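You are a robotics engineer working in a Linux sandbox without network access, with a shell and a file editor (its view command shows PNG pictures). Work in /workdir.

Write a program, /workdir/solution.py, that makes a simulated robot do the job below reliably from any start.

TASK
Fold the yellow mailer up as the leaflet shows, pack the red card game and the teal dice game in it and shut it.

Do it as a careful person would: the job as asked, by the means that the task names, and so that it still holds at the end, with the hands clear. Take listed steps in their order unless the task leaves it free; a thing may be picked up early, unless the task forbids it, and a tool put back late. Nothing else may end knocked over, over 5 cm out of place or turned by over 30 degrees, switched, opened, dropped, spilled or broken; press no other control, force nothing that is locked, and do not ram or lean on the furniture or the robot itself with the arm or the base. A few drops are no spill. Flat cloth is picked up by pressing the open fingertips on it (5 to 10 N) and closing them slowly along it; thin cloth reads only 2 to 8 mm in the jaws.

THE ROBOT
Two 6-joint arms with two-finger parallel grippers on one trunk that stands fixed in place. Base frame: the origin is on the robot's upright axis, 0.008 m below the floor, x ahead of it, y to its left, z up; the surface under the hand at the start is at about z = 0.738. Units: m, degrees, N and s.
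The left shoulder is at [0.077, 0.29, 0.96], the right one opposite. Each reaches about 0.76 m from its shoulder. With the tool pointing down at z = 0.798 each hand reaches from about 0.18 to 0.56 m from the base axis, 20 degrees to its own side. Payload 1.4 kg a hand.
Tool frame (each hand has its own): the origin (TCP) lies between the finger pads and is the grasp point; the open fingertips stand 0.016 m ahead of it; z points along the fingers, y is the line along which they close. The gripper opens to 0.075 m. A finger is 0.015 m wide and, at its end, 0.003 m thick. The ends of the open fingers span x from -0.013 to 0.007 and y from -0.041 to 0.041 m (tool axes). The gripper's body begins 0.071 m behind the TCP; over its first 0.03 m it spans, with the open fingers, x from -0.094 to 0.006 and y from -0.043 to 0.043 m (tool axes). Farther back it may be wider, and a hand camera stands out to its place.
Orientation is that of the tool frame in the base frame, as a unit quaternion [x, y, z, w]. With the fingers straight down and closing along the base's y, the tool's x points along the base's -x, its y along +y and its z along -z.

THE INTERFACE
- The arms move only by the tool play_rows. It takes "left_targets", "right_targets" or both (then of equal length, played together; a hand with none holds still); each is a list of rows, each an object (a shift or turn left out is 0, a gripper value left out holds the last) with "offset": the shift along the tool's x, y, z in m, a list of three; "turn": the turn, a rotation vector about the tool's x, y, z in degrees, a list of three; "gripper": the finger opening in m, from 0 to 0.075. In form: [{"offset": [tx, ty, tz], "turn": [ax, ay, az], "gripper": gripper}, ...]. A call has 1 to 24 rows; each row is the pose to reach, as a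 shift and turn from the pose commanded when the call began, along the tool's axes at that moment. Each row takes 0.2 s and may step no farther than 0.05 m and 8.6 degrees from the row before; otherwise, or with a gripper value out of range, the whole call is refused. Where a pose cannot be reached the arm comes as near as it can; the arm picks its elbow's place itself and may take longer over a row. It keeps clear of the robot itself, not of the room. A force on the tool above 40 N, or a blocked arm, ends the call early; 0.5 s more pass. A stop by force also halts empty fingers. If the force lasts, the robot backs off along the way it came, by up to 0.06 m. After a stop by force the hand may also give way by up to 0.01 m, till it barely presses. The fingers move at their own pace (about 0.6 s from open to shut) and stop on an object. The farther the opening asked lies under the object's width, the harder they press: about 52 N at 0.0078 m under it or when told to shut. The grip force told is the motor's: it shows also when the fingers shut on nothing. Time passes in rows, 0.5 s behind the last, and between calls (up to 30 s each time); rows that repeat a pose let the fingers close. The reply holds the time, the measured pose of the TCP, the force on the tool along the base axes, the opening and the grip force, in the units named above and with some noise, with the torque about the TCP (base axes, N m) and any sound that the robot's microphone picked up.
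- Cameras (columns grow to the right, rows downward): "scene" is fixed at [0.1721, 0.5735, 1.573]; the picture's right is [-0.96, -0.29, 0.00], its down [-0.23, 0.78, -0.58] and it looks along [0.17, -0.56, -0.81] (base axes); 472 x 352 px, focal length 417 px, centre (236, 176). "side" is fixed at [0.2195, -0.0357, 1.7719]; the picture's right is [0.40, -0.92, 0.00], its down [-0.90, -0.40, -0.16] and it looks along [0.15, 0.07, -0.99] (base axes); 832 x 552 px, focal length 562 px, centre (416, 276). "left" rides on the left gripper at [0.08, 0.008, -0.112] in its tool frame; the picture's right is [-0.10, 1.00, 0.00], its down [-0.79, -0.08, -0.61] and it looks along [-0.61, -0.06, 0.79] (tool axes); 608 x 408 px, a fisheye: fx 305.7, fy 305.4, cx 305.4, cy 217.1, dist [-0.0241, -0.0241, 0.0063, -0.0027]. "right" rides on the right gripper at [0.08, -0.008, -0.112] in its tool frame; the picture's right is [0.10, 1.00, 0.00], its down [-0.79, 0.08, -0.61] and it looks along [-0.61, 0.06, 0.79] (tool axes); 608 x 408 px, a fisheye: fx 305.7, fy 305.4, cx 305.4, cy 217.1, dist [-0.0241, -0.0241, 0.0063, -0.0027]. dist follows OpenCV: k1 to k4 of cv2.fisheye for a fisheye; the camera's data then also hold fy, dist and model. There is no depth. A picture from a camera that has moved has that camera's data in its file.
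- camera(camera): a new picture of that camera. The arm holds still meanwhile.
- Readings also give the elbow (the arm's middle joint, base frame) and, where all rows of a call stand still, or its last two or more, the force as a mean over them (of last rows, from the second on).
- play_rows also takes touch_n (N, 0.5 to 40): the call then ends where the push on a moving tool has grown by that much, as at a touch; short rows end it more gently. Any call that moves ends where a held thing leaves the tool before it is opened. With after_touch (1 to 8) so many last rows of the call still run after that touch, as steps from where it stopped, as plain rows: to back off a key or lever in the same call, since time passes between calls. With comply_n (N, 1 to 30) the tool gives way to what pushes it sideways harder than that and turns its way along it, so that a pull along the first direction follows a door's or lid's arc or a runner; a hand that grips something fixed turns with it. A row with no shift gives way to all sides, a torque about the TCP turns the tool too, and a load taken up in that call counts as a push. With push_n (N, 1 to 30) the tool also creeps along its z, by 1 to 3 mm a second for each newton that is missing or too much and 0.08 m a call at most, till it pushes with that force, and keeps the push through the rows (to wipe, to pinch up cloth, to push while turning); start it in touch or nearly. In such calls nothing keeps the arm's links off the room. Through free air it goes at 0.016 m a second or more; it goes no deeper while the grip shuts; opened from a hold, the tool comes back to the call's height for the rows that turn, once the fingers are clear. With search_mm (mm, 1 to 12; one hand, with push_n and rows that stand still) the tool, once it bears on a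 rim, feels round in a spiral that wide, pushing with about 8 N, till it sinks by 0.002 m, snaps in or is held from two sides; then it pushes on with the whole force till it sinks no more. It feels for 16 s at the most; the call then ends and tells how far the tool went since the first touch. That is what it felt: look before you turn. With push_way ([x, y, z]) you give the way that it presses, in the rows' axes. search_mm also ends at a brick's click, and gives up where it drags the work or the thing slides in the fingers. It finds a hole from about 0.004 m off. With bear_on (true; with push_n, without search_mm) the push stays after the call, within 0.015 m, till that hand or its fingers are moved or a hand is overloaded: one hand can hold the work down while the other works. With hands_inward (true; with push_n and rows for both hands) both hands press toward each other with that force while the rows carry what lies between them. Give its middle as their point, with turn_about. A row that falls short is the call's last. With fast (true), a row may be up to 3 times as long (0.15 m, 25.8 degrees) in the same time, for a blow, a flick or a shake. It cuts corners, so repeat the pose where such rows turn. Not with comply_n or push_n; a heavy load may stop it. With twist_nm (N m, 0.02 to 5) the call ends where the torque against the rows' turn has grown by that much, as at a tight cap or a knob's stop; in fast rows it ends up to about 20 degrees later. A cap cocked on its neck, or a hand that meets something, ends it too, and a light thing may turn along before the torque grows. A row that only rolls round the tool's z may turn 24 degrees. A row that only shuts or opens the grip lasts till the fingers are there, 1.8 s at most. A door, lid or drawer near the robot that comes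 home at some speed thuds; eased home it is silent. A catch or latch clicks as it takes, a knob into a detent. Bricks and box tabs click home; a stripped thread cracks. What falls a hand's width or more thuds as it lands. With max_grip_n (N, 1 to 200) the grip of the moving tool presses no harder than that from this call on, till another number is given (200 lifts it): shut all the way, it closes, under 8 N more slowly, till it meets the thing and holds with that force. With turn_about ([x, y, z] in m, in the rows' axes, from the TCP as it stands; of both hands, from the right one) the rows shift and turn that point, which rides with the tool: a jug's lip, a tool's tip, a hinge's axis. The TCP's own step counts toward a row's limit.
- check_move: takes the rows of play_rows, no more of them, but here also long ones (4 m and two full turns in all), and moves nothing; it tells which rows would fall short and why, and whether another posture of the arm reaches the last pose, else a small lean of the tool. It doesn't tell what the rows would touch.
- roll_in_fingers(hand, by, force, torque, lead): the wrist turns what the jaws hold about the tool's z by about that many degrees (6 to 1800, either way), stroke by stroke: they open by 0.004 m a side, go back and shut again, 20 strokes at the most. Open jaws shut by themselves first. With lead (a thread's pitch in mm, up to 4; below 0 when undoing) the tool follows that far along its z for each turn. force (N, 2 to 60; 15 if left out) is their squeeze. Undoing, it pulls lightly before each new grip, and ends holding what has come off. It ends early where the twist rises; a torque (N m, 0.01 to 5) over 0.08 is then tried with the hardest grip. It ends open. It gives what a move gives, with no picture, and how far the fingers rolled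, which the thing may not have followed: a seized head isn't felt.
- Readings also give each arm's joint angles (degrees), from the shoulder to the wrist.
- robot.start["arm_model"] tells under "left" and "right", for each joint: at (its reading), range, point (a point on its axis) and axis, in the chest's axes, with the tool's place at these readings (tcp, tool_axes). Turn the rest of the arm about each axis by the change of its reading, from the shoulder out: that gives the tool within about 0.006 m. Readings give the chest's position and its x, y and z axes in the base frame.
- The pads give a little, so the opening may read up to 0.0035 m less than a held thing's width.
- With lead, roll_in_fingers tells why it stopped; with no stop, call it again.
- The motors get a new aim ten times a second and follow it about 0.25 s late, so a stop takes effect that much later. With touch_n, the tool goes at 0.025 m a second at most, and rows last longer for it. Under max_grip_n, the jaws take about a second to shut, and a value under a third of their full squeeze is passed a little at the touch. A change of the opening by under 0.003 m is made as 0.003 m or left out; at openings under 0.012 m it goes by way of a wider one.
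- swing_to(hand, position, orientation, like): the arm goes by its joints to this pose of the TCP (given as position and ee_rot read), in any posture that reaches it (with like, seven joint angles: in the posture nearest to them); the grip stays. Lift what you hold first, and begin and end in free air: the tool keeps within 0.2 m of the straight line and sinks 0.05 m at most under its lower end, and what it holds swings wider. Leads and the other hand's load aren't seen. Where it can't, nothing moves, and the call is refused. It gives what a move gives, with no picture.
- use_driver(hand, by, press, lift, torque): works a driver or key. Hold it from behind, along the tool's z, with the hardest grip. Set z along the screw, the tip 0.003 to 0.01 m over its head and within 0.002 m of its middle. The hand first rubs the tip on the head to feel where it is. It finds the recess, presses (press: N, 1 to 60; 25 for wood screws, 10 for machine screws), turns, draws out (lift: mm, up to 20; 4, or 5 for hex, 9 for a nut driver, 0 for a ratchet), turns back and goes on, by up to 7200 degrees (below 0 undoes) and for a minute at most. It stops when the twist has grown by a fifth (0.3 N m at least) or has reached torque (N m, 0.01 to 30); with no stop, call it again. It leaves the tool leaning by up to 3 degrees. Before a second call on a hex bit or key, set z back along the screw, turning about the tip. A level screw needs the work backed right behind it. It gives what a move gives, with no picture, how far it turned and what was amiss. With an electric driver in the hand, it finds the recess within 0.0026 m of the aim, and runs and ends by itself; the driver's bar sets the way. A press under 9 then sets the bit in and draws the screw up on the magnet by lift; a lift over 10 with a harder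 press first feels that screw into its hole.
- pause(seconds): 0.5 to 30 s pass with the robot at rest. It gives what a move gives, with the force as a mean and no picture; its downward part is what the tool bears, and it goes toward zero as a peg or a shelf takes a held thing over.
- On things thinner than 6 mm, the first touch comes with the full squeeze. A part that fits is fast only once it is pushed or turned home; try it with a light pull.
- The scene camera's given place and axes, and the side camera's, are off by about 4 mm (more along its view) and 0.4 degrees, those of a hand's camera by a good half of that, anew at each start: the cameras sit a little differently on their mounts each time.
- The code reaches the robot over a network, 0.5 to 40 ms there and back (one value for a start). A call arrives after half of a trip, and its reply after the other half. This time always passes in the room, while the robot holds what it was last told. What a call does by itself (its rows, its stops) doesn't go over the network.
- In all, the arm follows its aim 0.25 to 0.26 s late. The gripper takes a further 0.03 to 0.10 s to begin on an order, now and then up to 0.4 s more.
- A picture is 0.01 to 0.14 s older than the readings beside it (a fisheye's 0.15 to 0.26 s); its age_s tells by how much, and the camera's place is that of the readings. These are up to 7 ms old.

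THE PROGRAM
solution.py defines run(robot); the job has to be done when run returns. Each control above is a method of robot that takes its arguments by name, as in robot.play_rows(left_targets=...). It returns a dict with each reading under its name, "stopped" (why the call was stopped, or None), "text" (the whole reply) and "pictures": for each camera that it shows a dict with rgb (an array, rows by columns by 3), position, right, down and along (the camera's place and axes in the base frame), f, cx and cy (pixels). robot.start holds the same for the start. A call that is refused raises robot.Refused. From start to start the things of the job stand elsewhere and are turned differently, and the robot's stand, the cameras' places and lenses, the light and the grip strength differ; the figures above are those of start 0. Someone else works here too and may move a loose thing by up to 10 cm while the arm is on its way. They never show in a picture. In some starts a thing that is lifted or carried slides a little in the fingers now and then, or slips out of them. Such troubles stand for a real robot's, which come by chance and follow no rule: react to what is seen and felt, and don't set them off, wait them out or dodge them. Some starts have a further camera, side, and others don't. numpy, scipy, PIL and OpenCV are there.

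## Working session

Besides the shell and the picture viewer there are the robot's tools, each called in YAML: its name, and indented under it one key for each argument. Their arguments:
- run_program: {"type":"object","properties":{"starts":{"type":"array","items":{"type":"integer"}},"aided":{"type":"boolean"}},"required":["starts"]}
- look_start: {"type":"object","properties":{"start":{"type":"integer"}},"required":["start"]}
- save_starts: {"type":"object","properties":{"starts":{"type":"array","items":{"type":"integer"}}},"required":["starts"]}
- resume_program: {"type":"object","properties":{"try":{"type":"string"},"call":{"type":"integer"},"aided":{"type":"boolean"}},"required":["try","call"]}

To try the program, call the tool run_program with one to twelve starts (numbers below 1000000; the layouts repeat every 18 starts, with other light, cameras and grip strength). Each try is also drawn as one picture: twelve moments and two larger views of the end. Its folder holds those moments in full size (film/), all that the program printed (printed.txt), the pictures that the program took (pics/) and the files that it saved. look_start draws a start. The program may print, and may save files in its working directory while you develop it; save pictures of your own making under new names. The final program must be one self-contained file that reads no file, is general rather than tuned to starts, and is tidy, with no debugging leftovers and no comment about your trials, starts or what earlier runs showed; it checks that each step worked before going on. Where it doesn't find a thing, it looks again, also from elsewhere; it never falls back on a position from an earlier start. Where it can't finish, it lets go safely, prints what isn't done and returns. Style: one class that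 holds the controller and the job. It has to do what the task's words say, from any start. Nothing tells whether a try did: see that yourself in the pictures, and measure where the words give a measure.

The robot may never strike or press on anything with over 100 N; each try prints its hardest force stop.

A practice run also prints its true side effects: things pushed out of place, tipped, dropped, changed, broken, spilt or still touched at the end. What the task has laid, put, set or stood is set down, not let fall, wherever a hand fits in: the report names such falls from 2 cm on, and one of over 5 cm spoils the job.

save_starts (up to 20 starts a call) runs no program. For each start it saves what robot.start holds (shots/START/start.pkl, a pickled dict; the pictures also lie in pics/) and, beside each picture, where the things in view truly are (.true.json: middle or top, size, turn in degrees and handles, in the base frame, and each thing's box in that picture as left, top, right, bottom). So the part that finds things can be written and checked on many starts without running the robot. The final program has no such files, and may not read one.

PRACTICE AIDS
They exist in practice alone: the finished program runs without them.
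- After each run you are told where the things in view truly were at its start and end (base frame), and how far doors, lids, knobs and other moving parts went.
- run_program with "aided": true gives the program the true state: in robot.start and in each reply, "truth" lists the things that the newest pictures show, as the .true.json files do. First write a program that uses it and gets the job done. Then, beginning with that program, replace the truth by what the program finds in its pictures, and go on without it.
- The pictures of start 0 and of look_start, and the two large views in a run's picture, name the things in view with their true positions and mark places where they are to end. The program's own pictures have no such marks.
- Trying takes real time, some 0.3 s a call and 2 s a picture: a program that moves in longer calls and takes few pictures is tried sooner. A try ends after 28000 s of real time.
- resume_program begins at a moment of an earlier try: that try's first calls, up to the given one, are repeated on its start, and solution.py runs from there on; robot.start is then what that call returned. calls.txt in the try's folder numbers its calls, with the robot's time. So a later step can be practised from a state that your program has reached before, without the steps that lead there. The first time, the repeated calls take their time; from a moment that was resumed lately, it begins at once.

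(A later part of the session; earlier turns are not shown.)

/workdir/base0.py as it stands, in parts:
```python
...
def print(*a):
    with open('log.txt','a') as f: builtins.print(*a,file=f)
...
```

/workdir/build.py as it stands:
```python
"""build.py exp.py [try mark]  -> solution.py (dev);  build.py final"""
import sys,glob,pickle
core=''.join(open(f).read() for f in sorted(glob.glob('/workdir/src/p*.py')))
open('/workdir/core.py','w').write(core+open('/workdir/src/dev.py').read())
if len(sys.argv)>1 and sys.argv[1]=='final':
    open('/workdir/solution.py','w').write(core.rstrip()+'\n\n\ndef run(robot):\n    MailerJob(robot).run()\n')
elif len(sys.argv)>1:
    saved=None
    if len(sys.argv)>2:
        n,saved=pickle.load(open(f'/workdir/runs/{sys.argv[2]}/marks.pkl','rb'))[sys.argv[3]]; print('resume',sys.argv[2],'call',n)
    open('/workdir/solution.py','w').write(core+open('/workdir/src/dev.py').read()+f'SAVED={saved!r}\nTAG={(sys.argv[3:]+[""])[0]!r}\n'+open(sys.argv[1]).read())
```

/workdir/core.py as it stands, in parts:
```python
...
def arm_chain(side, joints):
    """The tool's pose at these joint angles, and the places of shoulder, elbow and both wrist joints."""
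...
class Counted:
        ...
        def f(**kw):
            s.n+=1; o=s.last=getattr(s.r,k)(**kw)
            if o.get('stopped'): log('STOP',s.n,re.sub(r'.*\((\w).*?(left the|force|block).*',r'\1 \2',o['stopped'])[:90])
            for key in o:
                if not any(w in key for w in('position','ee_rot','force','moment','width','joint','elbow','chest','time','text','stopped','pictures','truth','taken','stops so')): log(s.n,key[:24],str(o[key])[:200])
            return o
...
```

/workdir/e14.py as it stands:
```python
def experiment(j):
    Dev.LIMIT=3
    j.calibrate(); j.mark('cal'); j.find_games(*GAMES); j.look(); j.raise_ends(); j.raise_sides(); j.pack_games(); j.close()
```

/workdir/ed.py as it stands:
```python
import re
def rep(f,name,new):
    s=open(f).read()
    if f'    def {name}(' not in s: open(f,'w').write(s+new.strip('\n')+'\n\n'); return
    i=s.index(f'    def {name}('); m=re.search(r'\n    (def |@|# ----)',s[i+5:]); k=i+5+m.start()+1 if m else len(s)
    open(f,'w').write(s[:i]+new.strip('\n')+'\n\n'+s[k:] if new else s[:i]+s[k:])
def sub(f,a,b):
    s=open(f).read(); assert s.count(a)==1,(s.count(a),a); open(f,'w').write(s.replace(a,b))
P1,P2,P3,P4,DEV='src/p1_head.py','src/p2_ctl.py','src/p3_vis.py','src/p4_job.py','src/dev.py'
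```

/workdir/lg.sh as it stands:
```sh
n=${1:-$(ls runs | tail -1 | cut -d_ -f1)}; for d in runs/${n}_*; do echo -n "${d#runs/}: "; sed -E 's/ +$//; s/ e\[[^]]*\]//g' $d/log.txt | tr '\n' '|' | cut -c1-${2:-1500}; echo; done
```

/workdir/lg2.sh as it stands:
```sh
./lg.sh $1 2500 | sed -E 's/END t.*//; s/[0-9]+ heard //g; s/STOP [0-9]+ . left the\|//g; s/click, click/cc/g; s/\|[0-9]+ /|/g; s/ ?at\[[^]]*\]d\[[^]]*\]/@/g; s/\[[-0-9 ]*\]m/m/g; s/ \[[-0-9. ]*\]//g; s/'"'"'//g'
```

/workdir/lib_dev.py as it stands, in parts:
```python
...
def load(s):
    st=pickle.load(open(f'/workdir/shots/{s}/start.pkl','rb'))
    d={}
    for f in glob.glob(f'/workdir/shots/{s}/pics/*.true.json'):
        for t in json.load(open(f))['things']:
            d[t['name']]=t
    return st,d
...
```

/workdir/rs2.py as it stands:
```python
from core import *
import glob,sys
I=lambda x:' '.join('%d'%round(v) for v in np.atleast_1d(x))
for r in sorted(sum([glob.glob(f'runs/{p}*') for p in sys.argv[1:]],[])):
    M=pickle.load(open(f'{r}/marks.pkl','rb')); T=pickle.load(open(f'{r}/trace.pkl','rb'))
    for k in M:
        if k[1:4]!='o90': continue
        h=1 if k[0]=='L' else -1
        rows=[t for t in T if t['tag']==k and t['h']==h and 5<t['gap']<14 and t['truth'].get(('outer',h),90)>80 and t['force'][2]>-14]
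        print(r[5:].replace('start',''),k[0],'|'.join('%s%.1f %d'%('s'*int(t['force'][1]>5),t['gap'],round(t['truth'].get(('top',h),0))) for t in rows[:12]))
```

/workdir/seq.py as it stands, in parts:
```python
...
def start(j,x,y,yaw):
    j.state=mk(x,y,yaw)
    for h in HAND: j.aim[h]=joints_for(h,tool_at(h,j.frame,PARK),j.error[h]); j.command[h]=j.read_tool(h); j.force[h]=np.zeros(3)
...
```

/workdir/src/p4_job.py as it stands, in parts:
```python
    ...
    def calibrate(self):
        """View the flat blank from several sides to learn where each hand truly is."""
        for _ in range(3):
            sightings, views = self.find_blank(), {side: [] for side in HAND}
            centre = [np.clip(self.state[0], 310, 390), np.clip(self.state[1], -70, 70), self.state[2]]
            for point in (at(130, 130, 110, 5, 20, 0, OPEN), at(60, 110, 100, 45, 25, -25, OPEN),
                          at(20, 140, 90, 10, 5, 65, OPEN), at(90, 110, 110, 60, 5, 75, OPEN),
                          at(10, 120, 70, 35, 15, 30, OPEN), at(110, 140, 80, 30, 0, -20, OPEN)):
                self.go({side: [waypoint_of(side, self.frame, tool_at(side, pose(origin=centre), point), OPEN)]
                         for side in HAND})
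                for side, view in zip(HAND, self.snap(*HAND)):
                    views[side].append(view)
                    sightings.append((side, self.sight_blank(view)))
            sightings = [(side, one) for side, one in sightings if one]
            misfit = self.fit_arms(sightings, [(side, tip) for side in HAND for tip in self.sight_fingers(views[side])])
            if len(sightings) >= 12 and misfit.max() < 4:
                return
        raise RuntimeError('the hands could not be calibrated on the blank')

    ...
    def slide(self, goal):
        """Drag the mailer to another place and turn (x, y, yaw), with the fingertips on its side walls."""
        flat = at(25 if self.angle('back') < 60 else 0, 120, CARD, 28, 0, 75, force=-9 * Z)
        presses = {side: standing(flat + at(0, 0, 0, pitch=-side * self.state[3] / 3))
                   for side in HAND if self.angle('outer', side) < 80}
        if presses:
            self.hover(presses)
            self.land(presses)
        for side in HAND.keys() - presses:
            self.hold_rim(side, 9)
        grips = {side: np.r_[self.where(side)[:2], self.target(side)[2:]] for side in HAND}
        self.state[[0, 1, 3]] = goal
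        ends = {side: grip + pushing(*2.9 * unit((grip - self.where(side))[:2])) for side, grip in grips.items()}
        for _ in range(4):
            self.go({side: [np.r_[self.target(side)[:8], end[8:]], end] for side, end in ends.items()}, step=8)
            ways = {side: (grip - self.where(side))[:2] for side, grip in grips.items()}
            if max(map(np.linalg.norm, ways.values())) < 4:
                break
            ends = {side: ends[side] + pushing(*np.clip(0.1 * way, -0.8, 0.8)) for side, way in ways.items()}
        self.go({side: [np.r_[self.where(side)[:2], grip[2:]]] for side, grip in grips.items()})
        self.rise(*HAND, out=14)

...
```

```bash
cd /workdir && cat > /tmp/a.py <<'E'
from ed import *
sub(P4,"            for _ in range(3):\n                if self.clicks < 2:","            for _ in range(4):\n                if self.clicks < 2:")
E
PYTHONPATH=. python /tmp/a.py; python build.py e14.py; rm -rf src_091; cp -r src src_091
```

```text
(no output)
```

run_program:
  starts: [39,46,41,43,44,45]
  aided: true

```text
start 39: the program ran to its end; ended at 1051 s after 642 calls; force stops 0; side effects: none; picture: runs/091_start39/film.png
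truly, at the start (base frame, m): yellow mailer middle [0.369, -0.066, 0.733], turned -104.0 degrees; red card game middle [0.392, 0.307, 0.743], turned 127.0 degrees; yellow mailer inside top [0.372, -0.067, 0.735], turned -104.0 degrees; teal dice game middle [0.482, -0.372, 0.744], turned -94.0 degrees; yellow mailer left front ear middle [0.307, 0.071, 0.733], turned to -0.0 degrees (shut 90.0, open 0.0); yellow mailer front wall middle [0.278, -0.044, 0.733], turned to 0.0 degrees (shut 90.0, open 0.0); yellow mailer left outer wall middle [0.398, 0.053, 0.733], turned to 0.0 degrees (shut 90.0, open 0.0); yellow mailer left wall top middle [0.405, 0.085, 0.733], turned to 0.0 degrees (shut 90.0, open 0.0); yellow mailer left inner wall middle [0.413, 0.117, 0.733], turned to 0.0 degrees (shut 90.0, open 0.0); yellow mailer left back ear middle [0.486, 0.027, 0.733], turned to 0.0 degrees (shut 90.0, open 0.0); yellow mailer right front ear middle [0.251, -0.159, 0.733], turned to -0.0 degrees (shut 90.0, open 0.0); yellow mailer back wall middle [0.46, -0.088, 0.733], turned to -0.0 degrees (shut 90.0, open 0.0); yellow mailer right outer wall middle [0.339, -0.186, 0.733], turned to 0.0 degrees (shut 90.0, open 0.0); yellow mailer right wall top middle [0.332, -0.218, 0.733], turned to 0.0 degrees (shut 90.0, open 0.0); yellow mailer right inner wall middle [0.324, -0.249, 0.733], turned to 0.0 degrees (shut 90.0, open 0.0); yellow mailer right back ear middle [0.43, -0.203, 0.733], turned to 0.0 degrees (shut 90.0, open 0.0)
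truly, at the end (base frame, m): yellow mailer middle [0.371, 0.005, 0.733], turned -92.0 degrees; red card game middle [0.382, 0.04, 0.746], turned 178.0 degrees; yellow mailer inside top [0.375, 0.005, 0.735], turned -92.0 degrees; teal dice game middle [0.377, -0.027, 0.747], turned 179.0 degrees; yellow mailer right wall top middle [0.368, -0.085, 0.792], turned to 85.5 degrees (shut 90.0, open 0.0); yellow mailer left wall top middle [0.374, 0.095, 0.793], turned to 83.6 degrees (shut 90.0, open 0.0); yellow mailer left front ear middle [0.338, 0.096, 0.762], turned to 89.6 degrees (shut 90.0, open 0.0); yellow mailer right lid wing middle [0.368, -0.076, 0.768], turned to 91.5 degrees (shut 90.0, open 0.0); yellow mailer right outer wall middle [0.368, -0.088, 0.763], turned to 89.5 degrees (shut 90.0, open 0.0); yellow mailer left lid wing middle [0.374, 0.085, 0.768], turned to 94.6 degrees (shut 90.0, open 0.0); yellow mailer right inner wall middle [0.368, -0.081, 0.764], turned to 93.8 degrees (shut 90.0, open 0.0); yellow mailer left outer wall middle [0.374, 0.099, 0.763], turned to 89.6 degrees (shut 90.0, open 0.0); yellow mailer left inner wall middle [0.374, 0.091, 0.764], turned to 95.7 degrees (shut 90.0, open 0.0); yellow mailer right back ear middle [0.403, -0.086, 0.761], turned to 89.6 degrees (shut 90.0, open 0.0); yellow mailer right front ear middle [0.332, -0.084, 0.762], turned to 89.6 degrees (shut 90.0, open 0.0); yellow mailer lid middle [0.372, 0.005, 0.79], turned to 91.5 degrees (shut 90.0, open 0.0)
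truly, parts that move: yellow mailer left front ear turns from 90 (shut) to 0 (open) degrees: -0 at the start, -35.1 to 167.5 on the way, 89.6 at the end; yellow mailer front wall turns from 90 (shut) to 0 (open) degrees: 0 at the start, 0 to 148.5 on the way, 89.3 at the end; yellow mailer left outer wall turns from 90 (shut) to 0 (open) degrees: 0 at the start, -0.7 to 90.5 on the way, 89.6 at the end; yellow mailer left wall top turns from 90 (shut) to 0 (open) degrees: 0 at the start, -0.3 to 99.2 on the way, 83.6 at the end; yellow mailer left inner wall turns from 90 (shut) to 0 (open) degrees: 0 at the start, 0 to 96.9 on the way, 95.7 at the end; yellow mailer left back ear turns from 90 (shut) to 0 (open) degrees: 0 at the start, -77.9 to 169.8 on the way, 89.6 at the end; yellow mailer right front ear turns from 90 (shut) to 0 (open) degrees: -0 at the start, -35.1 to 169.1 on the way, 89.6 at the end; yellow mailer back wall turns from 90 (shut) to 0 (open) degrees: -0 at the start, -0 to 128.9 on the way, 90.6 at the end

start 46: the program ran to its end; ended at 1041 s after 648 calls; force stops 1, the hardest at 40 N; side effects: none; picture: runs/091_start46/film.png
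truly, at the start (base frame, m): yellow mailer middle [0.248, -0.092, 0.736], turned -97.0 degrees; red card game middle [0.355, 0.287, 0.745], turned -93.0 degrees; yellow mailer inside top [0.252, -0.093, 0.737], turned -97.0 degrees; teal dice game middle [0.326, -0.374, 0.746], turned -98.0 degrees; yellow mailer left inner wall middle [0.27, 0.095, 0.736], turned to 0.0 degrees (shut 90.0, open 0.0); yellow mailer right back ear middle [0.326, -0.22, 0.736], turned to 0.0 degrees (shut 90.0, open 0.0); yellow mailer left wall top middle [0.266, 0.063, 0.736], turned to 0.0 degrees (shut 90.0, open 0.0); yellow mailer right wall top middle [0.23, -0.247, 0.736], turned to 0.0 degrees (shut 90.0, open 0.0); yellow mailer right inner wall middle [0.227, -0.279, 0.736], turned to 0.0 degrees (shut 90.0, open 0.0); yellow mailer left back ear middle [0.354, 0.015, 0.736], turned to 0.0 degrees (shut 90.0, open 0.0); yellow mailer right outer wall middle [0.234, -0.214, 0.736], turned to 0.0 degrees (shut 90.0, open 0.0); yellow mailer left outer wall middle [0.262, 0.03, 0.736], turned to 0.0 degrees (shut 90.0, open 0.0); yellow mailer right lid wing middle [0.422, -0.217, 0.736], turned to 0.0 degrees (shut 90.0, open 0.0); yellow mailer left lid wing middle [0.446, -0.01, 0.736], turned to 0.0 degrees (shut 90.0, open 0.0); yellow mailer left front ear middle [0.17, 0.036, 0.736], turned to -0.0 degrees (shut 90.0, open 0.0); yellow mailer right front ear middle [0.143, -0.199, 0.736], turned to -0.0 degrees (shut 90.0, open 0.0)
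truly, at the end (base frame, m): yellow mailer middle [0.393, -0.013, 0.736], turned -91.0 degrees; red card game middle [0.401, 0.019, 0.748], turned -1.0 degrees; yellow mailer inside top [0.397, -0.013, 0.737], turned -91.0 degrees; teal dice game middle [0.4, -0.044, 0.749], turned 180.0 degrees; yellow mailer right wall top middle [0.392, -0.103, 0.795], turned to 81.2 degrees (shut 90.0, open 0.0); yellow mailer left wall top middle [0.395, 0.077, 0.795], turned to 86.0 degrees (shut 90.0, open 0.0); yellow mailer right lid wing middle [0.392, -0.095, 0.771], turned to 89.0 degrees (shut 90.0, open 0.0); yellow mailer right outer wall middle [0.392, -0.106, 0.766], turned to 89.6 degrees (shut 90.0, open 0.0); yellow mailer right inner wall middle [0.392, -0.099, 0.767], turned to 98.0 degrees (shut 90.0, open 0.0); yellow mailer right back ear middle [0.427, -0.104, 0.764], turned to 89.6 degrees (shut 90.0, open 0.0); yellow mailer left front ear middle [0.359, 0.078, 0.764], turned to 89.6 degrees (shut 90.0, open 0.0); yellow mailer left lid wing middle [0.395, 0.069, 0.771], turned to 89.9 degrees (shut 90.0, open 0.0); yellow mailer left outer wall middle [0.395, 0.081, 0.766], turned to 89.5 degrees (shut 90.0, open 0.0); yellow mailer left inner wall middle [0.395, 0.073, 0.766], turned to 93.3 degrees (shut 90.0, open 0.0); yellow mailer lid middle [0.394, -0.013, 0.793], turned to 91.5 degrees (shut 90.0, open 0.0); yellow mailer left back ear middle [0.43, 0.077, 0.764], turned to 89.6 degrees (shut 90.0, open 0.0)
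truly, parts that move: yellow mailer left inner wall turns from 90 (shut) to 0 (open) degrees: 0 at the start, 0 to 110 on the way, 93.3 at the end; yellow mailer right back ear turns from 90 (shut) to 0 (open) degrees: 0 at the start, -77.2 to 168.2 on the way, 89.6 at the end; yellow mailer left wall top turns from 90 (shut) to 0 (open) degrees: 0 at the start, -1.7 to 99.1 on the way, 86 at the end; yellow mailer right wall top turns from 90 (shut) to 0 (open) degrees: 0 at the start, -1.8 to 98.9 on the way, 81.2 at the end; yellow mailer right inner wall turns from 90 (shut) to 0 (open) degrees: 0 at the start, 0 to 105.5 on the way, 98 at the end; yellow mailer left back ear turns from 90 (shut) to 0 (open) degrees: 0 at the start, -77.2 to 166.2 on the way, 89.6 at the end; yellow mailer right outer wall turns from 90 (shut) to 0 (open) degrees: 0 at the start, -0.1 to 90.5 on the way, 89.6 at the end; yellow mailer left outer wall turns from 90 (shut) to 0 (open) degrees: 0 at the start, -1.4 to 90.6 on the way, 89.5 at the end

start 41: the program ran to its end; ended at 1045 s after 655 calls; force stops 1, the hardest at 40 N; side effects: none; picture: runs/091_start41/film.png
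truly, at the start (base frame, m): yellow mailer middle [0.422, -0.061, 0.727], turned -93.0 degrees; red card game middle [0.533, 0.273, 0.737], turned -158.0 degrees; yellow mailer inside top [0.426, -0.061, 0.729], turned -93.0 degrees; teal dice game middle [0.478, -0.402, 0.738], turned -83.0 degrees; yellow mailer right inner wall middle [0.41, -0.249, 0.727], turned to 0.0 degrees (shut 90.0, open 0.0); yellow mailer right wall top middle [0.412, -0.217, 0.727], turned to 0.0 degrees (shut 90.0, open 0.0); yellow mailer right front ear middle [0.323, -0.174, 0.727], turned to -0.0 degrees (shut 90.0, open 0.0); yellow mailer left inner wall middle [0.433, 0.127, 0.727], turned to 0.0 degrees (shut 90.0, open 0.0); yellow mailer right outer wall middle [0.414, -0.184, 0.727], turned to 0.0 degrees (shut 90.0, open 0.0)
truly, at the end (base frame, m): yellow mailer middle [0.379, -0.003, 0.727], turned -93.0 degrees; red card game middle [0.389, 0.028, 0.74], turned 177.0 degrees; yellow mailer inside top [0.383, -0.003, 0.729], turned -93.0 degrees; teal dice game middle [0.378, -0.037, 0.741], turned -2.0 degrees; yellow mailer right wall top middle [0.375, -0.093, 0.787], turned to 81.2 degrees (shut 90.0, open 0.0); yellow mailer left wall top middle [0.384, 0.087, 0.787], turned to 81.8 degrees (shut 90.0, open 0.0); yellow mailer right lid wing middle [0.375, -0.084, 0.762], turned to 93.7 degrees (shut 90.0, open 0.0); yellow mailer right outer wall middle [0.375, -0.097, 0.757], turned to 89.6 degrees (shut 90.0, open 0.0); yellow mailer right inner wall middle [0.375, -0.089, 0.758], turned to 98.0 degrees (shut 90.0, open 0.0); yellow mailer right back ear middle [0.41, -0.095, 0.755], turned to 89.6 degrees (shut 90.0, open 0.0); yellow mailer right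 front ear middle [0.339, -0.091, 0.756], turned to 89.6 degrees (shut 90.0, open 0.0); yellow mailer left front ear middle [0.348, 0.089, 0.756], turned to 89.6 degrees (shut 90.0, open 0.0); yellow mailer left lid wing middle [0.383, 0.078, 0.762], turned to 91.0 degrees (shut 90.0, open 0.0); yellow mailer left outer wall middle [0.384, 0.09, 0.757], turned to 89.6 degrees (shut 90.0, open 0.0); yellow mailer left inner wall middle [0.383, 0.083, 0.758], turned to 97.5 degrees (shut 90.0, open 0.0); yellow mailer lid middle [0.38, -0.003, 0.784], turned to 91.0 degrees (shut 90.0, open 0.0)
truly, parts that move: yellow mailer right inner wall turns from 90 (shut) to 0 (open) degrees: 0 at the start, -0.1 to 109.9 on the way, 98 at the end; yellow mailer right wall top turns from 90 (shut) to 0 (open) degrees: 0 at the start, -1.7 to 98.5 on the way, 81.2 at the end; yellow mailer right front ear turns from 90 (shut) to 0 (open) degrees: -0 at the start, -29.8 to 168.9 on the way, 89.6 at the end; yellow mailer left inner wall turns from 90 (shut) to 0 (open) degrees: 0 at the start, 0 to 109.1 on the way, 97.5 at the end; yellow mailer right outer wall turns from 90 (shut) to 0 (open) degrees: 0 at the start, -0.1 to 90.5 on the way, 89.6 at the end; yellow mailer left wall top turns from 90 (shut) to 0 (open) degrees: 0 at the start, -0.9 to 99 on the way, 81.8 at the end; yellow mailer left outer wall turns from 90 (shut) to 0 (open) degrees: 0 at the start, -0.2 to 90.5 on the way, 89.6 at the end; yellow mailer left front ear turns from 90 (shut) to 0 (open) degrees: -0 at the start, -29.8 to 165.6 on the way, 89.6 at the end

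start 43: the program ran to its end; ended at 1071 s after 656 calls; force stops 0; side effects: none; picture: runs/091_start43/film.png
truly, at the start (base frame, m): yellow mailer middle [0.279, -0.027, 0.738], turned -79.0 degrees; red card game middle [0.395, 0.32, 0.748], turned -63.0 degrees; yellow mailer inside top [0.283, -0.026, 0.74], turned -79.0 degrees; teal dice game middle [0.345, -0.326, 0.749], turned -104.0 degrees; yellow mailer left back ear middle [0.348, 0.107, 0.738], turned to 0.0 degrees (shut 90.0, open 0.0); yellow mailer right wall top middle [0.309, -0.18, 0.738], turned to 0.0 degrees (shut 90.0, open 0.0); yellow mailer right inner wall middle [0.315, -0.212, 0.738], turned to 0.0 degrees (shut 90.0, open 0.0); yellow mailer left outer wall middle [0.256, 0.094, 0.738], turned to 0.0 degrees (shut 90.0, open 0.0); yellow mailer right outer wall middle [0.303, -0.148, 0.738], turned to 0.0 degrees (shut 90.0, open 0.0); yellow mailer right back ear middle [0.392, -0.126, 0.738], turned to 0.0 degrees (shut 90.0, open 0.0); yellow mailer left wall top middle [0.25, 0.126, 0.738], turned to 0.0 degrees (shut 90.0, open 0.0); yellow mailer left inner wall middle [0.244, 0.158, 0.738], turned to 0.0 degrees (shut 90.0, open 0.0); yellow mailer back wall middle [0.371, -0.009, 0.738], turned to -0.0 degrees (shut 90.0, open 0.0); yellow mailer left lid wing middle [0.443, 0.111, 0.738], turned to 0.0 degrees (shut 90.0, open 0.0); yellow mailer right front ear middle [0.211, -0.161, 0.738], turned to -0.0 degrees (shut 90.0, open 0.0); yellow mailer right lid wing middle [0.483, -0.093, 0.738], turned to 0.0 degrees (shut 90.0, open 0.0)
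truly, at the end (base frame, m): yellow mailer middle [0.381, 0.003, 0.738], turned -92.0 degrees; red card game middle [0.388, 0.034, 0.751], turned -2.0 degrees; yellow mailer inside top [0.385, 0.003, 0.74], turned -92.0 degrees; teal dice game middle [0.382, -0.03, 0.752], turned 178.0 degrees; yellow mailer right wall top middle [0.378, -0.087, 0.798], turned to 84.6 degrees (shut 90.0, open 0.0); yellow mailer left wall top middle [0.384, 0.093, 0.798], turned to 81.2 degrees (shut 90.0, open 0.0); yellow mailer left front ear middle [0.348, 0.094, 0.767], turned to 89.6 degrees (shut 90.0, open 0.0); yellow mailer right lid wing middle [0.378, -0.079, 0.773], turned to 90.0 degrees (shut 90.0, open 0.0); yellow mailer right outer wall middle [0.378, -0.091, 0.768], turned to 89.6 degrees (shut 90.0, open 0.0); yellow mailer right inner wall middle [0.378, -0.083, 0.769], turned to 94.7 degrees (shut 90.0, open 0.0); yellow mailer left lid wing middle [0.384, 0.085, 0.773], turned to 90.7 degrees (shut 90.0, open 0.0); yellow mailer right back ear middle [0.413, -0.088, 0.766], turned to 89.6 degrees (shut 90.0, open 0.0); yellow mailer left outer wall middle [0.384, 0.096, 0.768], turned to 89.6 degrees (shut 90.0, open 0.0); yellow mailer left inner wall middle [0.384, 0.089, 0.769], turned to 98.0 degrees (shut 90.0, open 0.0); yellow mailer right front ear middle [0.342, -0.086, 0.767], turned to 89.6 degrees (shut 90.0, open 0.0); yellow mailer lid middle [0.382, 0.003, 0.795], turned to 91.5 degrees (shut 90.0, open 0.0)
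truly, parts that move: yellow mailer left back ear turns from 90 (shut) to 0 (open) degrees: 0 at the start, -78 to 168 on the way, 89.6 at the end; yellow mailer right wall top turns from 90 (shut) to 0 (open) degrees: 0 at the start, -1.5 to 99.3 on the way, 84.6 at the end; yellow mailer right inner wall turns from 90 (shut) to 0 (open) degrees: 0 at the start, -0.1 to 111.3 on the way, 94.7 at the end; yellow mailer left outer wall turns from 90 (shut) to 0 (open) degrees: 0 at the start, -0.7 to 90.7 on the way, 89.6 at the end; yellow mailer right outer wall turns from 90 (shut) to 0 (open) degrees: 0 at the start, 0 to 90.5 on the way, 89.6 at the end; yellow mailer right back ear turns from 90 (shut) to 0 (open) degrees: 0 at the start, -78 to 168.6 on the way, 89.6 at the end; yellow mailer left wall top turns from 90 (shut) to 0 (open) degrees: 0 at the start, -1.9 to 99.1 on the way, 81.2 at the end; yellow mailer left inner wall turns from 90 (shut) to 0 (open) degrees: 0 at the start, -0.1 to 109.6 on the way, 98 at the end

start 44: the program ran to its end; ended at 1083 s after 666 calls; force stops 0; side effects: none; picture: runs/091_start44/film.png
truly, at the start (base frame, m): yellow mailer middle [0.33, 0.031, 0.73], turned -100.0 degrees; red card game middle [0.386, 0.392, 0.74], turned 81.0 degrees; yellow mailer inside top [0.334, 0.03, 0.732], turned -100.0 degrees; teal dice game middle [0.393, -0.289, 0.741], turned -88.0 degrees; yellow mailer left inner wall middle [0.363, 0.216, 0.73], turned to 0.0 degrees (shut 90.0, open 0.0); yellow mailer left wall top middle [0.357, 0.184, 0.73], turned to 0.0 degrees (shut 90.0, open 0.0); yellow mailer right back ear middle [0.4, -0.102, 0.73], turned to 0.0 degrees (shut 90.0, open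 0.0); yellow mailer right inner wall middle [0.297, -0.154, 0.73], turned to 0.0 degrees (shut 90.0, open 0.0); yellow mailer left outer wall middle [0.351, 0.152, 0.73], turned to 0.0 degrees (shut 90.0, open 0.0); yellow mailer right wall top middle [0.303, -0.123, 0.73], turned to 0.0 degrees (shut 90.0, open 0.0); yellow mailer right outer wall middle [0.309, -0.09, 0.73], turned to 0.0 degrees (shut 90.0, open 0.0); yellow mailer left back ear middle [0.442, 0.132, 0.73], turned to 0.0 degrees (shut 90.0, open 0.0); yellow mailer left front ear middle [0.26, 0.164, 0.73], turned to -0.0 degrees (shut 90.0, open 0.0); yellow mailer right lid wing middle [0.496, -0.104, 0.73], turned to 0.0 degrees (shut 90.0, open 0.0); yellow mailer right front ear middle [0.219, -0.07, 0.73], turned to -0.0 degrees (shut 90.0, open 0.0); yellow mailer left lid wing middle [0.532, 0.101, 0.73], turned to 0.0 degrees (shut 90.0, open 0.0)
truly, at the end (base frame, m): yellow mailer middle [0.399, 0.011, 0.73], turned -91.0 degrees; red card game middle [0.406, 0.044, 0.743], turned -2.0 degrees; yellow mailer inside top [0.403, 0.011, 0.732], turned -91.0 degrees; teal dice game middle [0.406, -0.021, 0.744], turned 180.0 degrees; yellow mailer right wall top middle [0.397, -0.079, 0.79], turned to 83.9 degrees (shut 90.0, open 0.0); yellow mailer left wall top middle [0.4, 0.101, 0.79], turned to 83.6 degrees (shut 90.0, open 0.0); yellow mailer right lid wing middle [0.397, -0.071, 0.765], turned to 89.0 degrees (shut 90.0, open 0.0); yellow mailer left front ear middle [0.364, 0.102, 0.759], turned to 89.6 degrees (shut 90.0, open 0.0); yellow mailer right outer wall middle [0.397, -0.082, 0.76], turned to 89.6 degrees (shut 90.0, open 0.0); yellow mailer right inner wall middle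 [0.397, -0.075, 0.761], turned to 95.4 degrees (shut 90.0, open 0.0); yellow mailer left lid wing middle [0.4, 0.093, 0.765], turned to 89.0 degrees (shut 90.0, open 0.0); yellow mailer right back ear middle [0.432, -0.08, 0.758], turned to 89.6 degrees (shut 90.0, open 0.0); yellow mailer right front ear middle [0.362, -0.078, 0.759], turned to 89.6 degrees (shut 90.0, open 0.0); yellow mailer left outer wall middle [0.4, 0.105, 0.76], turned to 89.6 degrees (shut 90.0, open 0.0); yellow mailer left inner wall middle [0.4, 0.098, 0.761], turned to 95.7 degrees (shut 90.0, open 0.0); yellow mailer lid middle [0.399, 0.011, 0.787], turned to 91.4 degrees (shut 90.0, open 0.0)
truly, parts that move: yellow mailer left inner wall turns from 90 (shut) to 0 (open) degrees: 0 at the start, -0.1 to 102.1 on the way, 95.7 at the end; yellow mailer left wall top turns from 90 (shut) to 0 (open) degrees: 0 at the start, -1.8 to 99.4 on the way, 83.6 at the end; yellow mailer right back ear turns from 90 (shut) to 0 (open) degrees: 0 at the start, -78.3 to 169.6 on the way, 89.6 at the end; yellow mailer right inner wall turns from 90 (shut) to 0 (open) degrees: 0 at the start, 0 to 110.6 on the way, 95.4 at the end; yellow mailer left outer wall turns from 90 (shut) to 0 (open) degrees: 0 at the start, -0.1 to 90.5 on the way, 89.6 at the end; yellow mailer right wall top turns from 90 (shut) to 0 (open) degrees: 0 at the start, -0.9 to 98.6 on the way, 83.9 at the end; yellow mailer right outer wall turns from 90 (shut) to 0 (open) degrees: 0 at the start, -1.8 to 90.5 on the way, 89.6 at the end; yellow mailer left back ear turns from 90 (shut) to 0 (open) degrees: 0 at the start, -78.3 to 171.9 on the way, 89.6 at the end

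start 45: the program ran to its end; ended at 1096 s after 694 calls; force stops 1, the hardest at 40 N; side effects: none; picture: runs/091_start45/film.png
truly, at the start (base frame, m): yellow mailer middle [0.404, 0.038, 0.723], turned -97.0 degrees; red card game middle [0.449, 0.294, 0.732], turned 3.0 degrees; yellow mailer inside top [0.408, 0.037, 0.724], turned -97.0 degrees; teal dice game middle [0.456, -0.259, 0.733], turned -97.0 degrees; yellow mailer right front ear middle [0.297, -0.068, 0.723], turned to -0.0 degrees (shut 90.0, open 0.0); yellow mailer right wall top middle [0.384, -0.117, 0.723], turned to 0.0 degrees (shut 90.0, open 0.0); yellow mailer right outer wall middle [0.388, -0.084, 0.723], turned to 0.0 degrees (shut 90.0, open 0.0); yellow mailer right inner wall middle [0.38, -0.149, 0.723], turned to 0.0 degrees (shut 90.0, open 0.0); yellow mailer front wall middle [0.311, 0.05, 0.723], turned to 0.0 degrees (shut 90.0, open 0.0); yellow mailer right back ear middle [0.48, -0.091, 0.723], turned to 0.0 degrees (shut 90.0, open 0.0); yellow mailer left front ear middle [0.327, 0.167, 0.723], turned to -0.0 degrees (shut 90.0, open 0.0); yellow mailer back wall middle [0.497, 0.026, 0.723], turned to -0.0 degrees (shut 90.0, open 0.0); yellow mailer left inner wall middle [0.427, 0.225, 0.723], turned to 0.0 degrees (shut 90.0, open 0.0); yellow mailer left outer wall middle [0.419, 0.16, 0.723], turned to 0.0 degrees (shut 90.0, open 0.0); yellow mailer left wall top middle [0.423, 0.193, 0.723], turned to 0.0 degrees (shut 90.0, open 0.0); yellow mailer right lid wing middle [0.576, -0.088, 0.723], turned to 0.0 degrees (shut 90.0, open 0.0)
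truly, at the end (base frame, m): yellow mailer middle [0.385, 0.011, 0.723], turned -87.0 degrees; red card game middle [0.389, 0.042, 0.735], turned 2.0 degrees; yellow mailer inside top [0.389, 0.011, 0.724], turned -87.0 degrees; teal dice game middle [0.396, -0.02, 0.736], turned -176.0 degrees; yellow mailer left wall top middle [0.381, 0.101, 0.782], turned to 81.5 degrees (shut 90.0, open 0.0); yellow mailer right wall top middle [0.39, -0.079, 0.782], turned to 82.9 degrees (shut 90.0, open 0.0); yellow mailer left front ear middle [0.345, 0.099, 0.751], turned to 89.6 degrees (shut 90.0, open 0.0); yellow mailer left lid wing middle [0.382, 0.092, 0.757], turned to 92.3 degrees (shut 90.0, open 0.0); yellow mailer right lid wing middle [0.389, -0.071, 0.757], turned to 89.6 degrees (shut 90.0, open 0.0); yellow mailer right outer wall middle [0.39, -0.083, 0.752], turned to 89.6 degrees (shut 90.0, open 0.0); yellow mailer left outer wall middle [0.381, 0.104, 0.752], turned to 89.6 degrees (shut 90.0, open 0.0); yellow mailer left inner wall middle [0.381, 0.097, 0.754], turned to 97.7 degrees (shut 90.0, open 0.0); yellow mailer right inner wall middle [0.389, -0.076, 0.753], turned to 96.4 degrees (shut 90.0, open 0.0); yellow mailer right front ear middle [0.354, -0.081, 0.751], turned to 89.6 degrees (shut 90.0, open 0.0); yellow mailer right back ear middle [0.425, -0.078, 0.751], turned to 89.6 degrees (shut 90.0, open 0.0); yellow mailer lid middle [0.386, 0.011, 0.779], turned to 91.5 degrees (shut 90.0, open 0.0)
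truly, parts that move: yellow mailer right front ear turns from 90 (shut) to 0 (open) degrees: -0 at the start, -42.4 to 166.3 on the way, 89.6 at the end; yellow mailer right wall top turns from 90 (shut) to 0 (open) degrees: 0 at the start, -1.6 to 99.3 on the way, 82.9 at the end; yellow mailer right outer wall turns from 90 (shut) to 0 (open) degrees: 0 at the start, -0.1 to 90.5 on the way, 89.6 at the end; yellow mailer right inner wall turns from 90 (shut) to 0 (open) degrees: 0 at the start, 0 to 106.8 on the way, 96.4 at the end; yellow mailer front wall turns from 90 (shut) to 0 (open) degrees: 0 at the start, 0 to 150.4 on the way, 89.4 at the end; yellow mailer right back ear turns from 90 (shut) to 0 (open) degrees: 0 at the start, -78.4 to 166.4 on the way, 89.6 at the end; yellow mailer left front ear turns from 90 (shut) to 0 (open) degrees: -0 at the start, -42.4 to 166.4 on the way, 89.6 at the end; yellow mailer back wall turns from 90 (shut) to 0 (open) degrees: -0 at the start, -0 to 162.5 on the way, 90.6 at the end
```

```bash
cd /workdir && ./lg2.sh 091
```

```text
091_start39: fit 1.0 14 4|@|Rw=12@|back=37|@|front=13|@|front=87|back=88|Li=24|Ri=26/20!|Lbe=87|Lfe=85|cc|Lo=90|Rbe=88|Rfe=90|cc|Ro=90|@|@|{red} m0.8 m2.6|@|{red, teal} m2.6 m2.3|Lw=94|Rw=89@|tuck=62|lid=87|

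091_start41: fit 1.2 14 4|@|@|Rw=17|back=34|front=18@|@|front=86|back=87|Li=15|Ri=20|Lbe=87|Lfe=85|STOP 340 r force|cc|Lo=90@|ag0.71x2@|Rbe=88 ag0.69x2|Rfe=87|cc|Ro=90|ag0.73x2@|{red} m0.8 m2.4|ag0.73x2@|{teal, red} m2.4 m2.1|Lw=91 ag0.69x2@|Rw=93@|tuck=63 ag0.73x2|lid=93|

091_start43: fit 1.0 14 3|@|Lw=8|Lw=22|back=33 Lw=34|@|front=10|front=26|front=86|back=88|Li=17|Ri=24/17!|Lbe=86|Lfe=83|cc|Lo=90|Rbe=87|Rfe=86|cc|Ro=90@|@|{red} m3.3 m1.0|@|{red, teal} m0.9 m1.8|Lw=93|Rw=88@|tuck=61|lid=87|

091_start44: fit 1.2 14 3|@|Rw=9|Rw=21|back=35 Rw=30|@|@|front=13|@|front=86|back=89|Li=17|Ri=24/17!|Rbe=86|Rfe=85|cc|Ro=90|Lbe=90|Lfe=86|cc|Lo=90|@|{red} m0.5 m1.1|@|{teal, red} m1.0 m2.1|Lw=90|Rw=85|tuck=62|lid=86|

091_start45: fit 1.1 14 4|@|Lw=16|back=35|@|@|front=9|front=26|@|@|front=88 Lfe=-2/-20!|back=88|Li=18|Ri=24/18!|@|Rbe=86|Rfe=87|cc|Ro=90|@|Lbe=88|Lfe=83|STOP 515 r force|cc|Lo=90|@|{red} m0.7 m1.1|@|{red, teal} m1.0 m2.0|Lw=94@|Rw=87@|tuck=63|lid=86/92!|

091_start46: fit 1.5 14 2|@|Rw=15|back=34|@|@|front=7|front=23|front=86|STOP 186 r block|the right forearm leant|the right forearm leant|back=88|Li=22|Ri=24/18!|Lbe=87|Lfe=88|cc|Lo=90|Rbe=87|Rfe=89|STOP 469 l force|cc|Ro=90|@|{red} m0.5 m1.8|@|{red, teal} m2.6 m1.0|Lw=93@|Rw=86@|tuck=62|lid=95|
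```

```bash
cd /workdir; grep -n -i "forearm\|STOP" runs/091_start46/log.txt; grep -n -i "leant" runs/091_start46/*.txt | cut -c1-400 | head -5; grep -l -i "leant" runs/*/log.txt; python tr.py 091_start46 0 0 | cut -c1-260; python tr.py 091_start46 182 200 | cut -c1-100; python rs2.py 091 | cut -c1-70
```

```text
10:STOP 186 r block
11:186 the right forearm leant 
12:189 the right forearm leant 
22:STOP 469 l force
32:STOP 632 r left the
runs/091_start46/log.txt:11:186 the right forearm leant 
runs/091_start46/log.txt:12:189 the right forearm leant 
runs/035_start3/log.txt
runs/040_start3/log.txt
runs/091_start46/log.txt
{'cal': 30, 'Rw17': 42, 'back33': 60, 'room84': 84, 'front17': 113, "front17'": 131, 'room152': 152, 'front88': 152, 'back86': 180, 'Li18': 217, 'Ri18': 235, 'room253': 253, 'Lbe87': 253, 'Lfe87': 292, 'Lo90': 321, 'room376': 376, 'Rbe87': 376, 'Rfe87': 410, '
back86 [391.8 -15.6 738.6  -2.1]
182 l 22 185 43 38 0 90 e 2 -1 1 F 0 0 0 g75 M=405 -13 736 -2 0
183 l 20 186 14 38 0 90 e 0 0 1 F 0 0 0 g75
184 l 19 186 8 38 0 90 e -1 0 1 F 0 0 -20 g75
185 r 156 152 121 67 0 22 e -1 -1 1 F 0 0 0 g72 lid=-1 Ri=0 Ro=0
189 l 18 184 7 39 0 90 e -2 -2 0 F 0 0 -20 g75 tuck=0
189 r 157 69 64 68 0 21 e -1 1 -3 F 0 0 0 g72
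189 r 157 69 64 68 0 21 e -1 1 -3 F 0 0 0 g72
190 r 142 71 82 68 0 32 e -1 2 -3 F 0 0 0 g72
191 r 125 72 94 68 0 42 e -1 2 -3 F -1 0 1 g72 back=39
192 r 109 73 104 67 0 52 e -1 1 1 F -1 0 1 g63 back=50 M=406 -14 738 -2 1
193 r 90 76 107 64 0 63 e -1 1 2 F -2 0 1 g52 lid=2 back=62
194 r 68 78 103 62 -1 75 e -4 0 -1 F -2 0 1 g39 back=76
195 r 61 80 101 60 0 81 e -2 1 -2 F -2 0 0 g34 back=81
196 r 69 82 100 60 1 90 e 5 2 -1 F 0 0 0 g34 back=78
197 r 70 82 100 60 1 91 e 6 2 -1 F 0 0 0 g2 Rw=0 lid=7 back=84
198 r 43 83 94 60 4 97 e -3 3 -5 F -3 0 -8 g2 lid=-7 back=106 M=406 -14 736 -2 0
199 r 33 83 90 60 6 100 e -3 3 -2 F -3 0 -10 g2 lid=-12 back=114
200 r 19 83 82 60 5 100 e -5 3 -4 F -3 0 -11 g2 lid=-29 back=130
091_39 L s10.0 84|9.6 84|9.6 84
091_39 R s11.8 71|11.5 69|8.9 71|11.1 69|s11.8 69|11.1 69|8.9 74|9.6 7
091_41 L 8.7 72|8.7 72|9.9 79|s10.3 81|9.9 81
091_41 R s10.6 69|10.3 69|9.1 70|10.6 69|s11.4 69|10.6 69|8.7 74|9.1 7
091_43 L 8.6 70|10.0 69|s10.0 80|s10.0 80|9.6 80|9.6 80|9.2 80|10.4 80
091_43 R 9.0 70|8.6 69|s8.6 69|8.6 69|8.8 69|13.2 70|s11.0 70|10.8 69|
091_44 R 10.0 69|s10.4 69|10.4 69|8.9 70|11.1 69|s11.8 69|11.1 69|8.9 
091_44 L s8.5 79|s8.5 79|8.5 79|9.2 81|10.4 81|s10.7 84|10.4 84
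091_45 R 8.9 73|9.6 79|s10.0 82|9.6 82
091_45 L 8.9 75|8.9 75|9.6 78|s10.0 81|9.6 81
091_46 L 9.0 71|8.7 70|s10.8 69|9.0 70|9.2 70|11.0 69|s11.7 74|11.0 76
091_46 R 8.7 75|8.7 75|9.7 79|s10.3 81|9.7 81
```

```bash
cd /workdir && ls runs/091_start46 | head; grep -n -E "^ *(185|186|187|188|189)\b" runs/091_start46/calls.txt | cut -c1-300; grep -h -i "leant" runs/035_start3/log.txt runs/040_start3/log.txt | cut -c1-250 | head -4; python - <<'E'
from core import *
for t in pickle.load(open('runs/091_start46/trace.pkl','rb')):
    if t['n'] in(185,189) and t['h']==-1:
        for q in t['rows'][::3]: print(t['n'],q.round(),[np.round(p).astype(int).tolist() for p in arm_chain(-1,q)[1]][1:])
E
```

```text
calls.txt
film
film.png
log.txt
marks.pkl
pics
printed.txt
shots.pkl
solution.py
trace.pkl
185:185 262.4 s play_rows
186:186 263.9 s play_rows
187:187 264.6 s swing_to
188:188 265.4 s swing_to
189:189 268.9 s play_rows
  KEY 101 the left forearm leant on something, up to 4 N 
  KEY 107 the left forearm leant on something, up to 4 N 
  KEY 211 the right wrist leant on something, up to 22 N 
  KEY 212 the right wrist leant on something, up to 21 N 
185 [ 15.  17.  94.  52.  65. -56.] [[152, -275, 1213], [394, -209, 1185], [415, -203, 1114]]
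185 [  9.  25.  89.  49.  54. -47.] [[191, -279, 1199], [436, -240, 1153], [457, -237, 1082]]
185 [  4.  37.  81.  50.  43. -39.] [[237, -289, 1172], [482, -273, 1114], [498, -272, 1042]]
185 [ -1.  51.  67.  55.  32. -31.] [[285, -303, 1127], [530, -305, 1066], [540, -306, 993]]
185 [ -4.  72.  39.  70.  22. -27.] [[331, -318, 1041], [581, -335, 1010], [580, -335, 936]]
189 [ -1.  71.  51.  50.  22. -18.] [[330, -302, 1044], [570, -304, 966], [581, -305, 893]]
189 [ 4. 68. 58. 34. 23. -6.] [[324, -281, 1060], [557, -263, 964], [582, -261, 894]]
189 [ -4.  73.  41.  67.  22. -27.] [[332, -318, 1037], [580, -335, 993], [578, -335, 919]]
189 [ -4.  77.  42.  62.  22. -27.] [[336, -319, 1020], [579, -335, 953], [578, -335, 879]]
189 [  1.  70.  54.  44.  23. -14.] [[328, -295, 1051], [565, -290, 966], [581, -290, 893]]
189 [ 6. 67. 60. 30. 24. -2.] [[322, -273, 1062], [553, -250, 963], [582, -247, 895]]
```

```bash
cd /workdir && ls runs/091_start46/film | head -20; python - <<'E'
from PIL import Image
im=Image.open('runs/091_start46/film.png'); print(im.size); im.thumbnail((1300,1300)); im.save('v/f.png')
E
```

```text
00_0s.png
01_45s.png
02_85s.png
03_125s.png
04_177s.png
05_249s.png
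06_346s.png
07_477s.png
08_653s.png
09_763s.png
10_895s.png
11_1041s.png
(1280, 1000)
```

View /workdir/v/f.png

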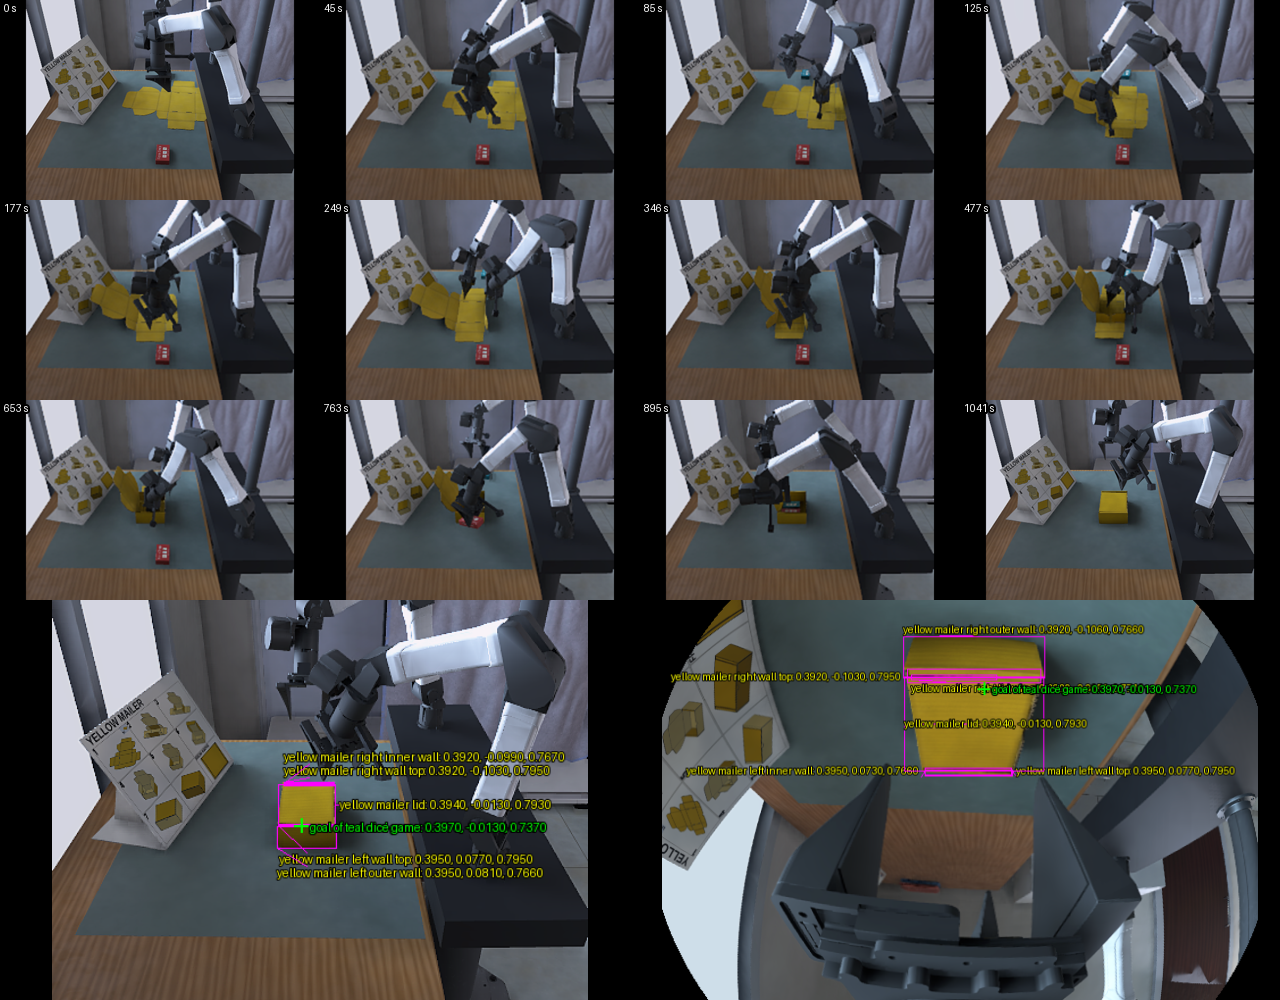

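```bash
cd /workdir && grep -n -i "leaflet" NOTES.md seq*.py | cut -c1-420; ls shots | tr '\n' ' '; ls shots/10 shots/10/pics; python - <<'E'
import json,glob
for s in range(18):
    try:
        T=json.load(open(f'shots/{s}/pics/000_scene.true.json')) if glob.glob(f'shots/{s}/pics/000_scene.true.json') else json.load(open(glob.glob(f'shots/{s}/**/*scene*.true.json',recursive=True)[0]))
        T=T if isinstance(T,list) else T.get('things',T)
        m=[t for t in T if t['name']=='yellow mailer'][0]; print(s,[round(1000*c) for c in m['centre'][:2]],m['yaw']+90,[t['name'] for t in T if 'mailer' not in t['name'] and 'game' not in t['name']],end='; ')
    except Exception as e: print(s,'?',end='; ')
E
```

```text
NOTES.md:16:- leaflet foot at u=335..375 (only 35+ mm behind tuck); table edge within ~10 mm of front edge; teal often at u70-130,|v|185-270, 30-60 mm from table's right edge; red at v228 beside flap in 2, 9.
0 1 10 11 12 13 14 15 16 17 2 3 4 5 6 7 8 9 shots/10:
pics
start.pkl

shots/10/pics:
000_left.json
000_left.png
000_left.true.json
000_right.json
000_right.png
000_right.true.json
000_scene.json
000_scene.png
000_scene.true.json
000_side.json
000_side.png
000_side.true.json
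0 [271, -2] 1.0 []; 1 [399, 39] 7.0 []; 2 [448, 7] -7.0 []; 3 [369, -66] -14.0 []; 4 [307, 66] -3.0 []; 5 [422, -61] -3.0 []; 6 [453, -159] -13.0 []; 7 [279, -27] 11.0 []; 8 [330, 31] -10.0 []; 9 [404, 38] -7.0 []; 10 [248, -92] -7.0 []; 11 [329, 39] 4.0 []; 12 [468, -151] -8.0 []; 13 [353, -56] 6.0 []; 14 [279, 1] -20.0 []; 15 [302, -163] 1.0 []; 16 [316, -16] 0.0 []; 17 [345, -143] -6.0 []; 
```

```bash
cd /workdir && cat > /tmp/lf.py <<'E'
import sys; sys.path.insert(0,'/workdir')
import numpy as np,cv2,pickle
ims=[]
for s in (0,4,7,10,14,15,16,17):
    d=pickle.load(open(f'shots/{s}/start.pkl','rb')); L=d['pictures']['scene']; im=cv2.resize(np.ascontiguousarray(L['rgb'][:260,:200,::-1]),None,fx=1.5,fy=1.5)
    def P(p):
        q=np.array(p)/1000-L['position']; z=q@L['along']; return int(1.5*(L['cx']+L['f']*(q@L['right'])/z)),int(1.5*(L['cy']+L['f']*(q@L['down'])/z))
    for x in (500,600,700): cv2.line(im,P((x,-400,732)),P((x,300,732)),(0,0,255),1)
    for y in (-400,-200,0,200): cv2.line(im,P((500,y,732)),P((700,y,732)),(0,255,0) if y==0 else (0,0,255),1)
    cv2.putText(im,str(s),(5,20),0,.7,(0,255,255),2); ims.append(im)
cv2.imwrite('v/f.png',np.vstack([np.hstack(ims[:4]),np.hstack(ims[4:])]))
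E
python /tmp/lf.py
```

```text
(no output)
```

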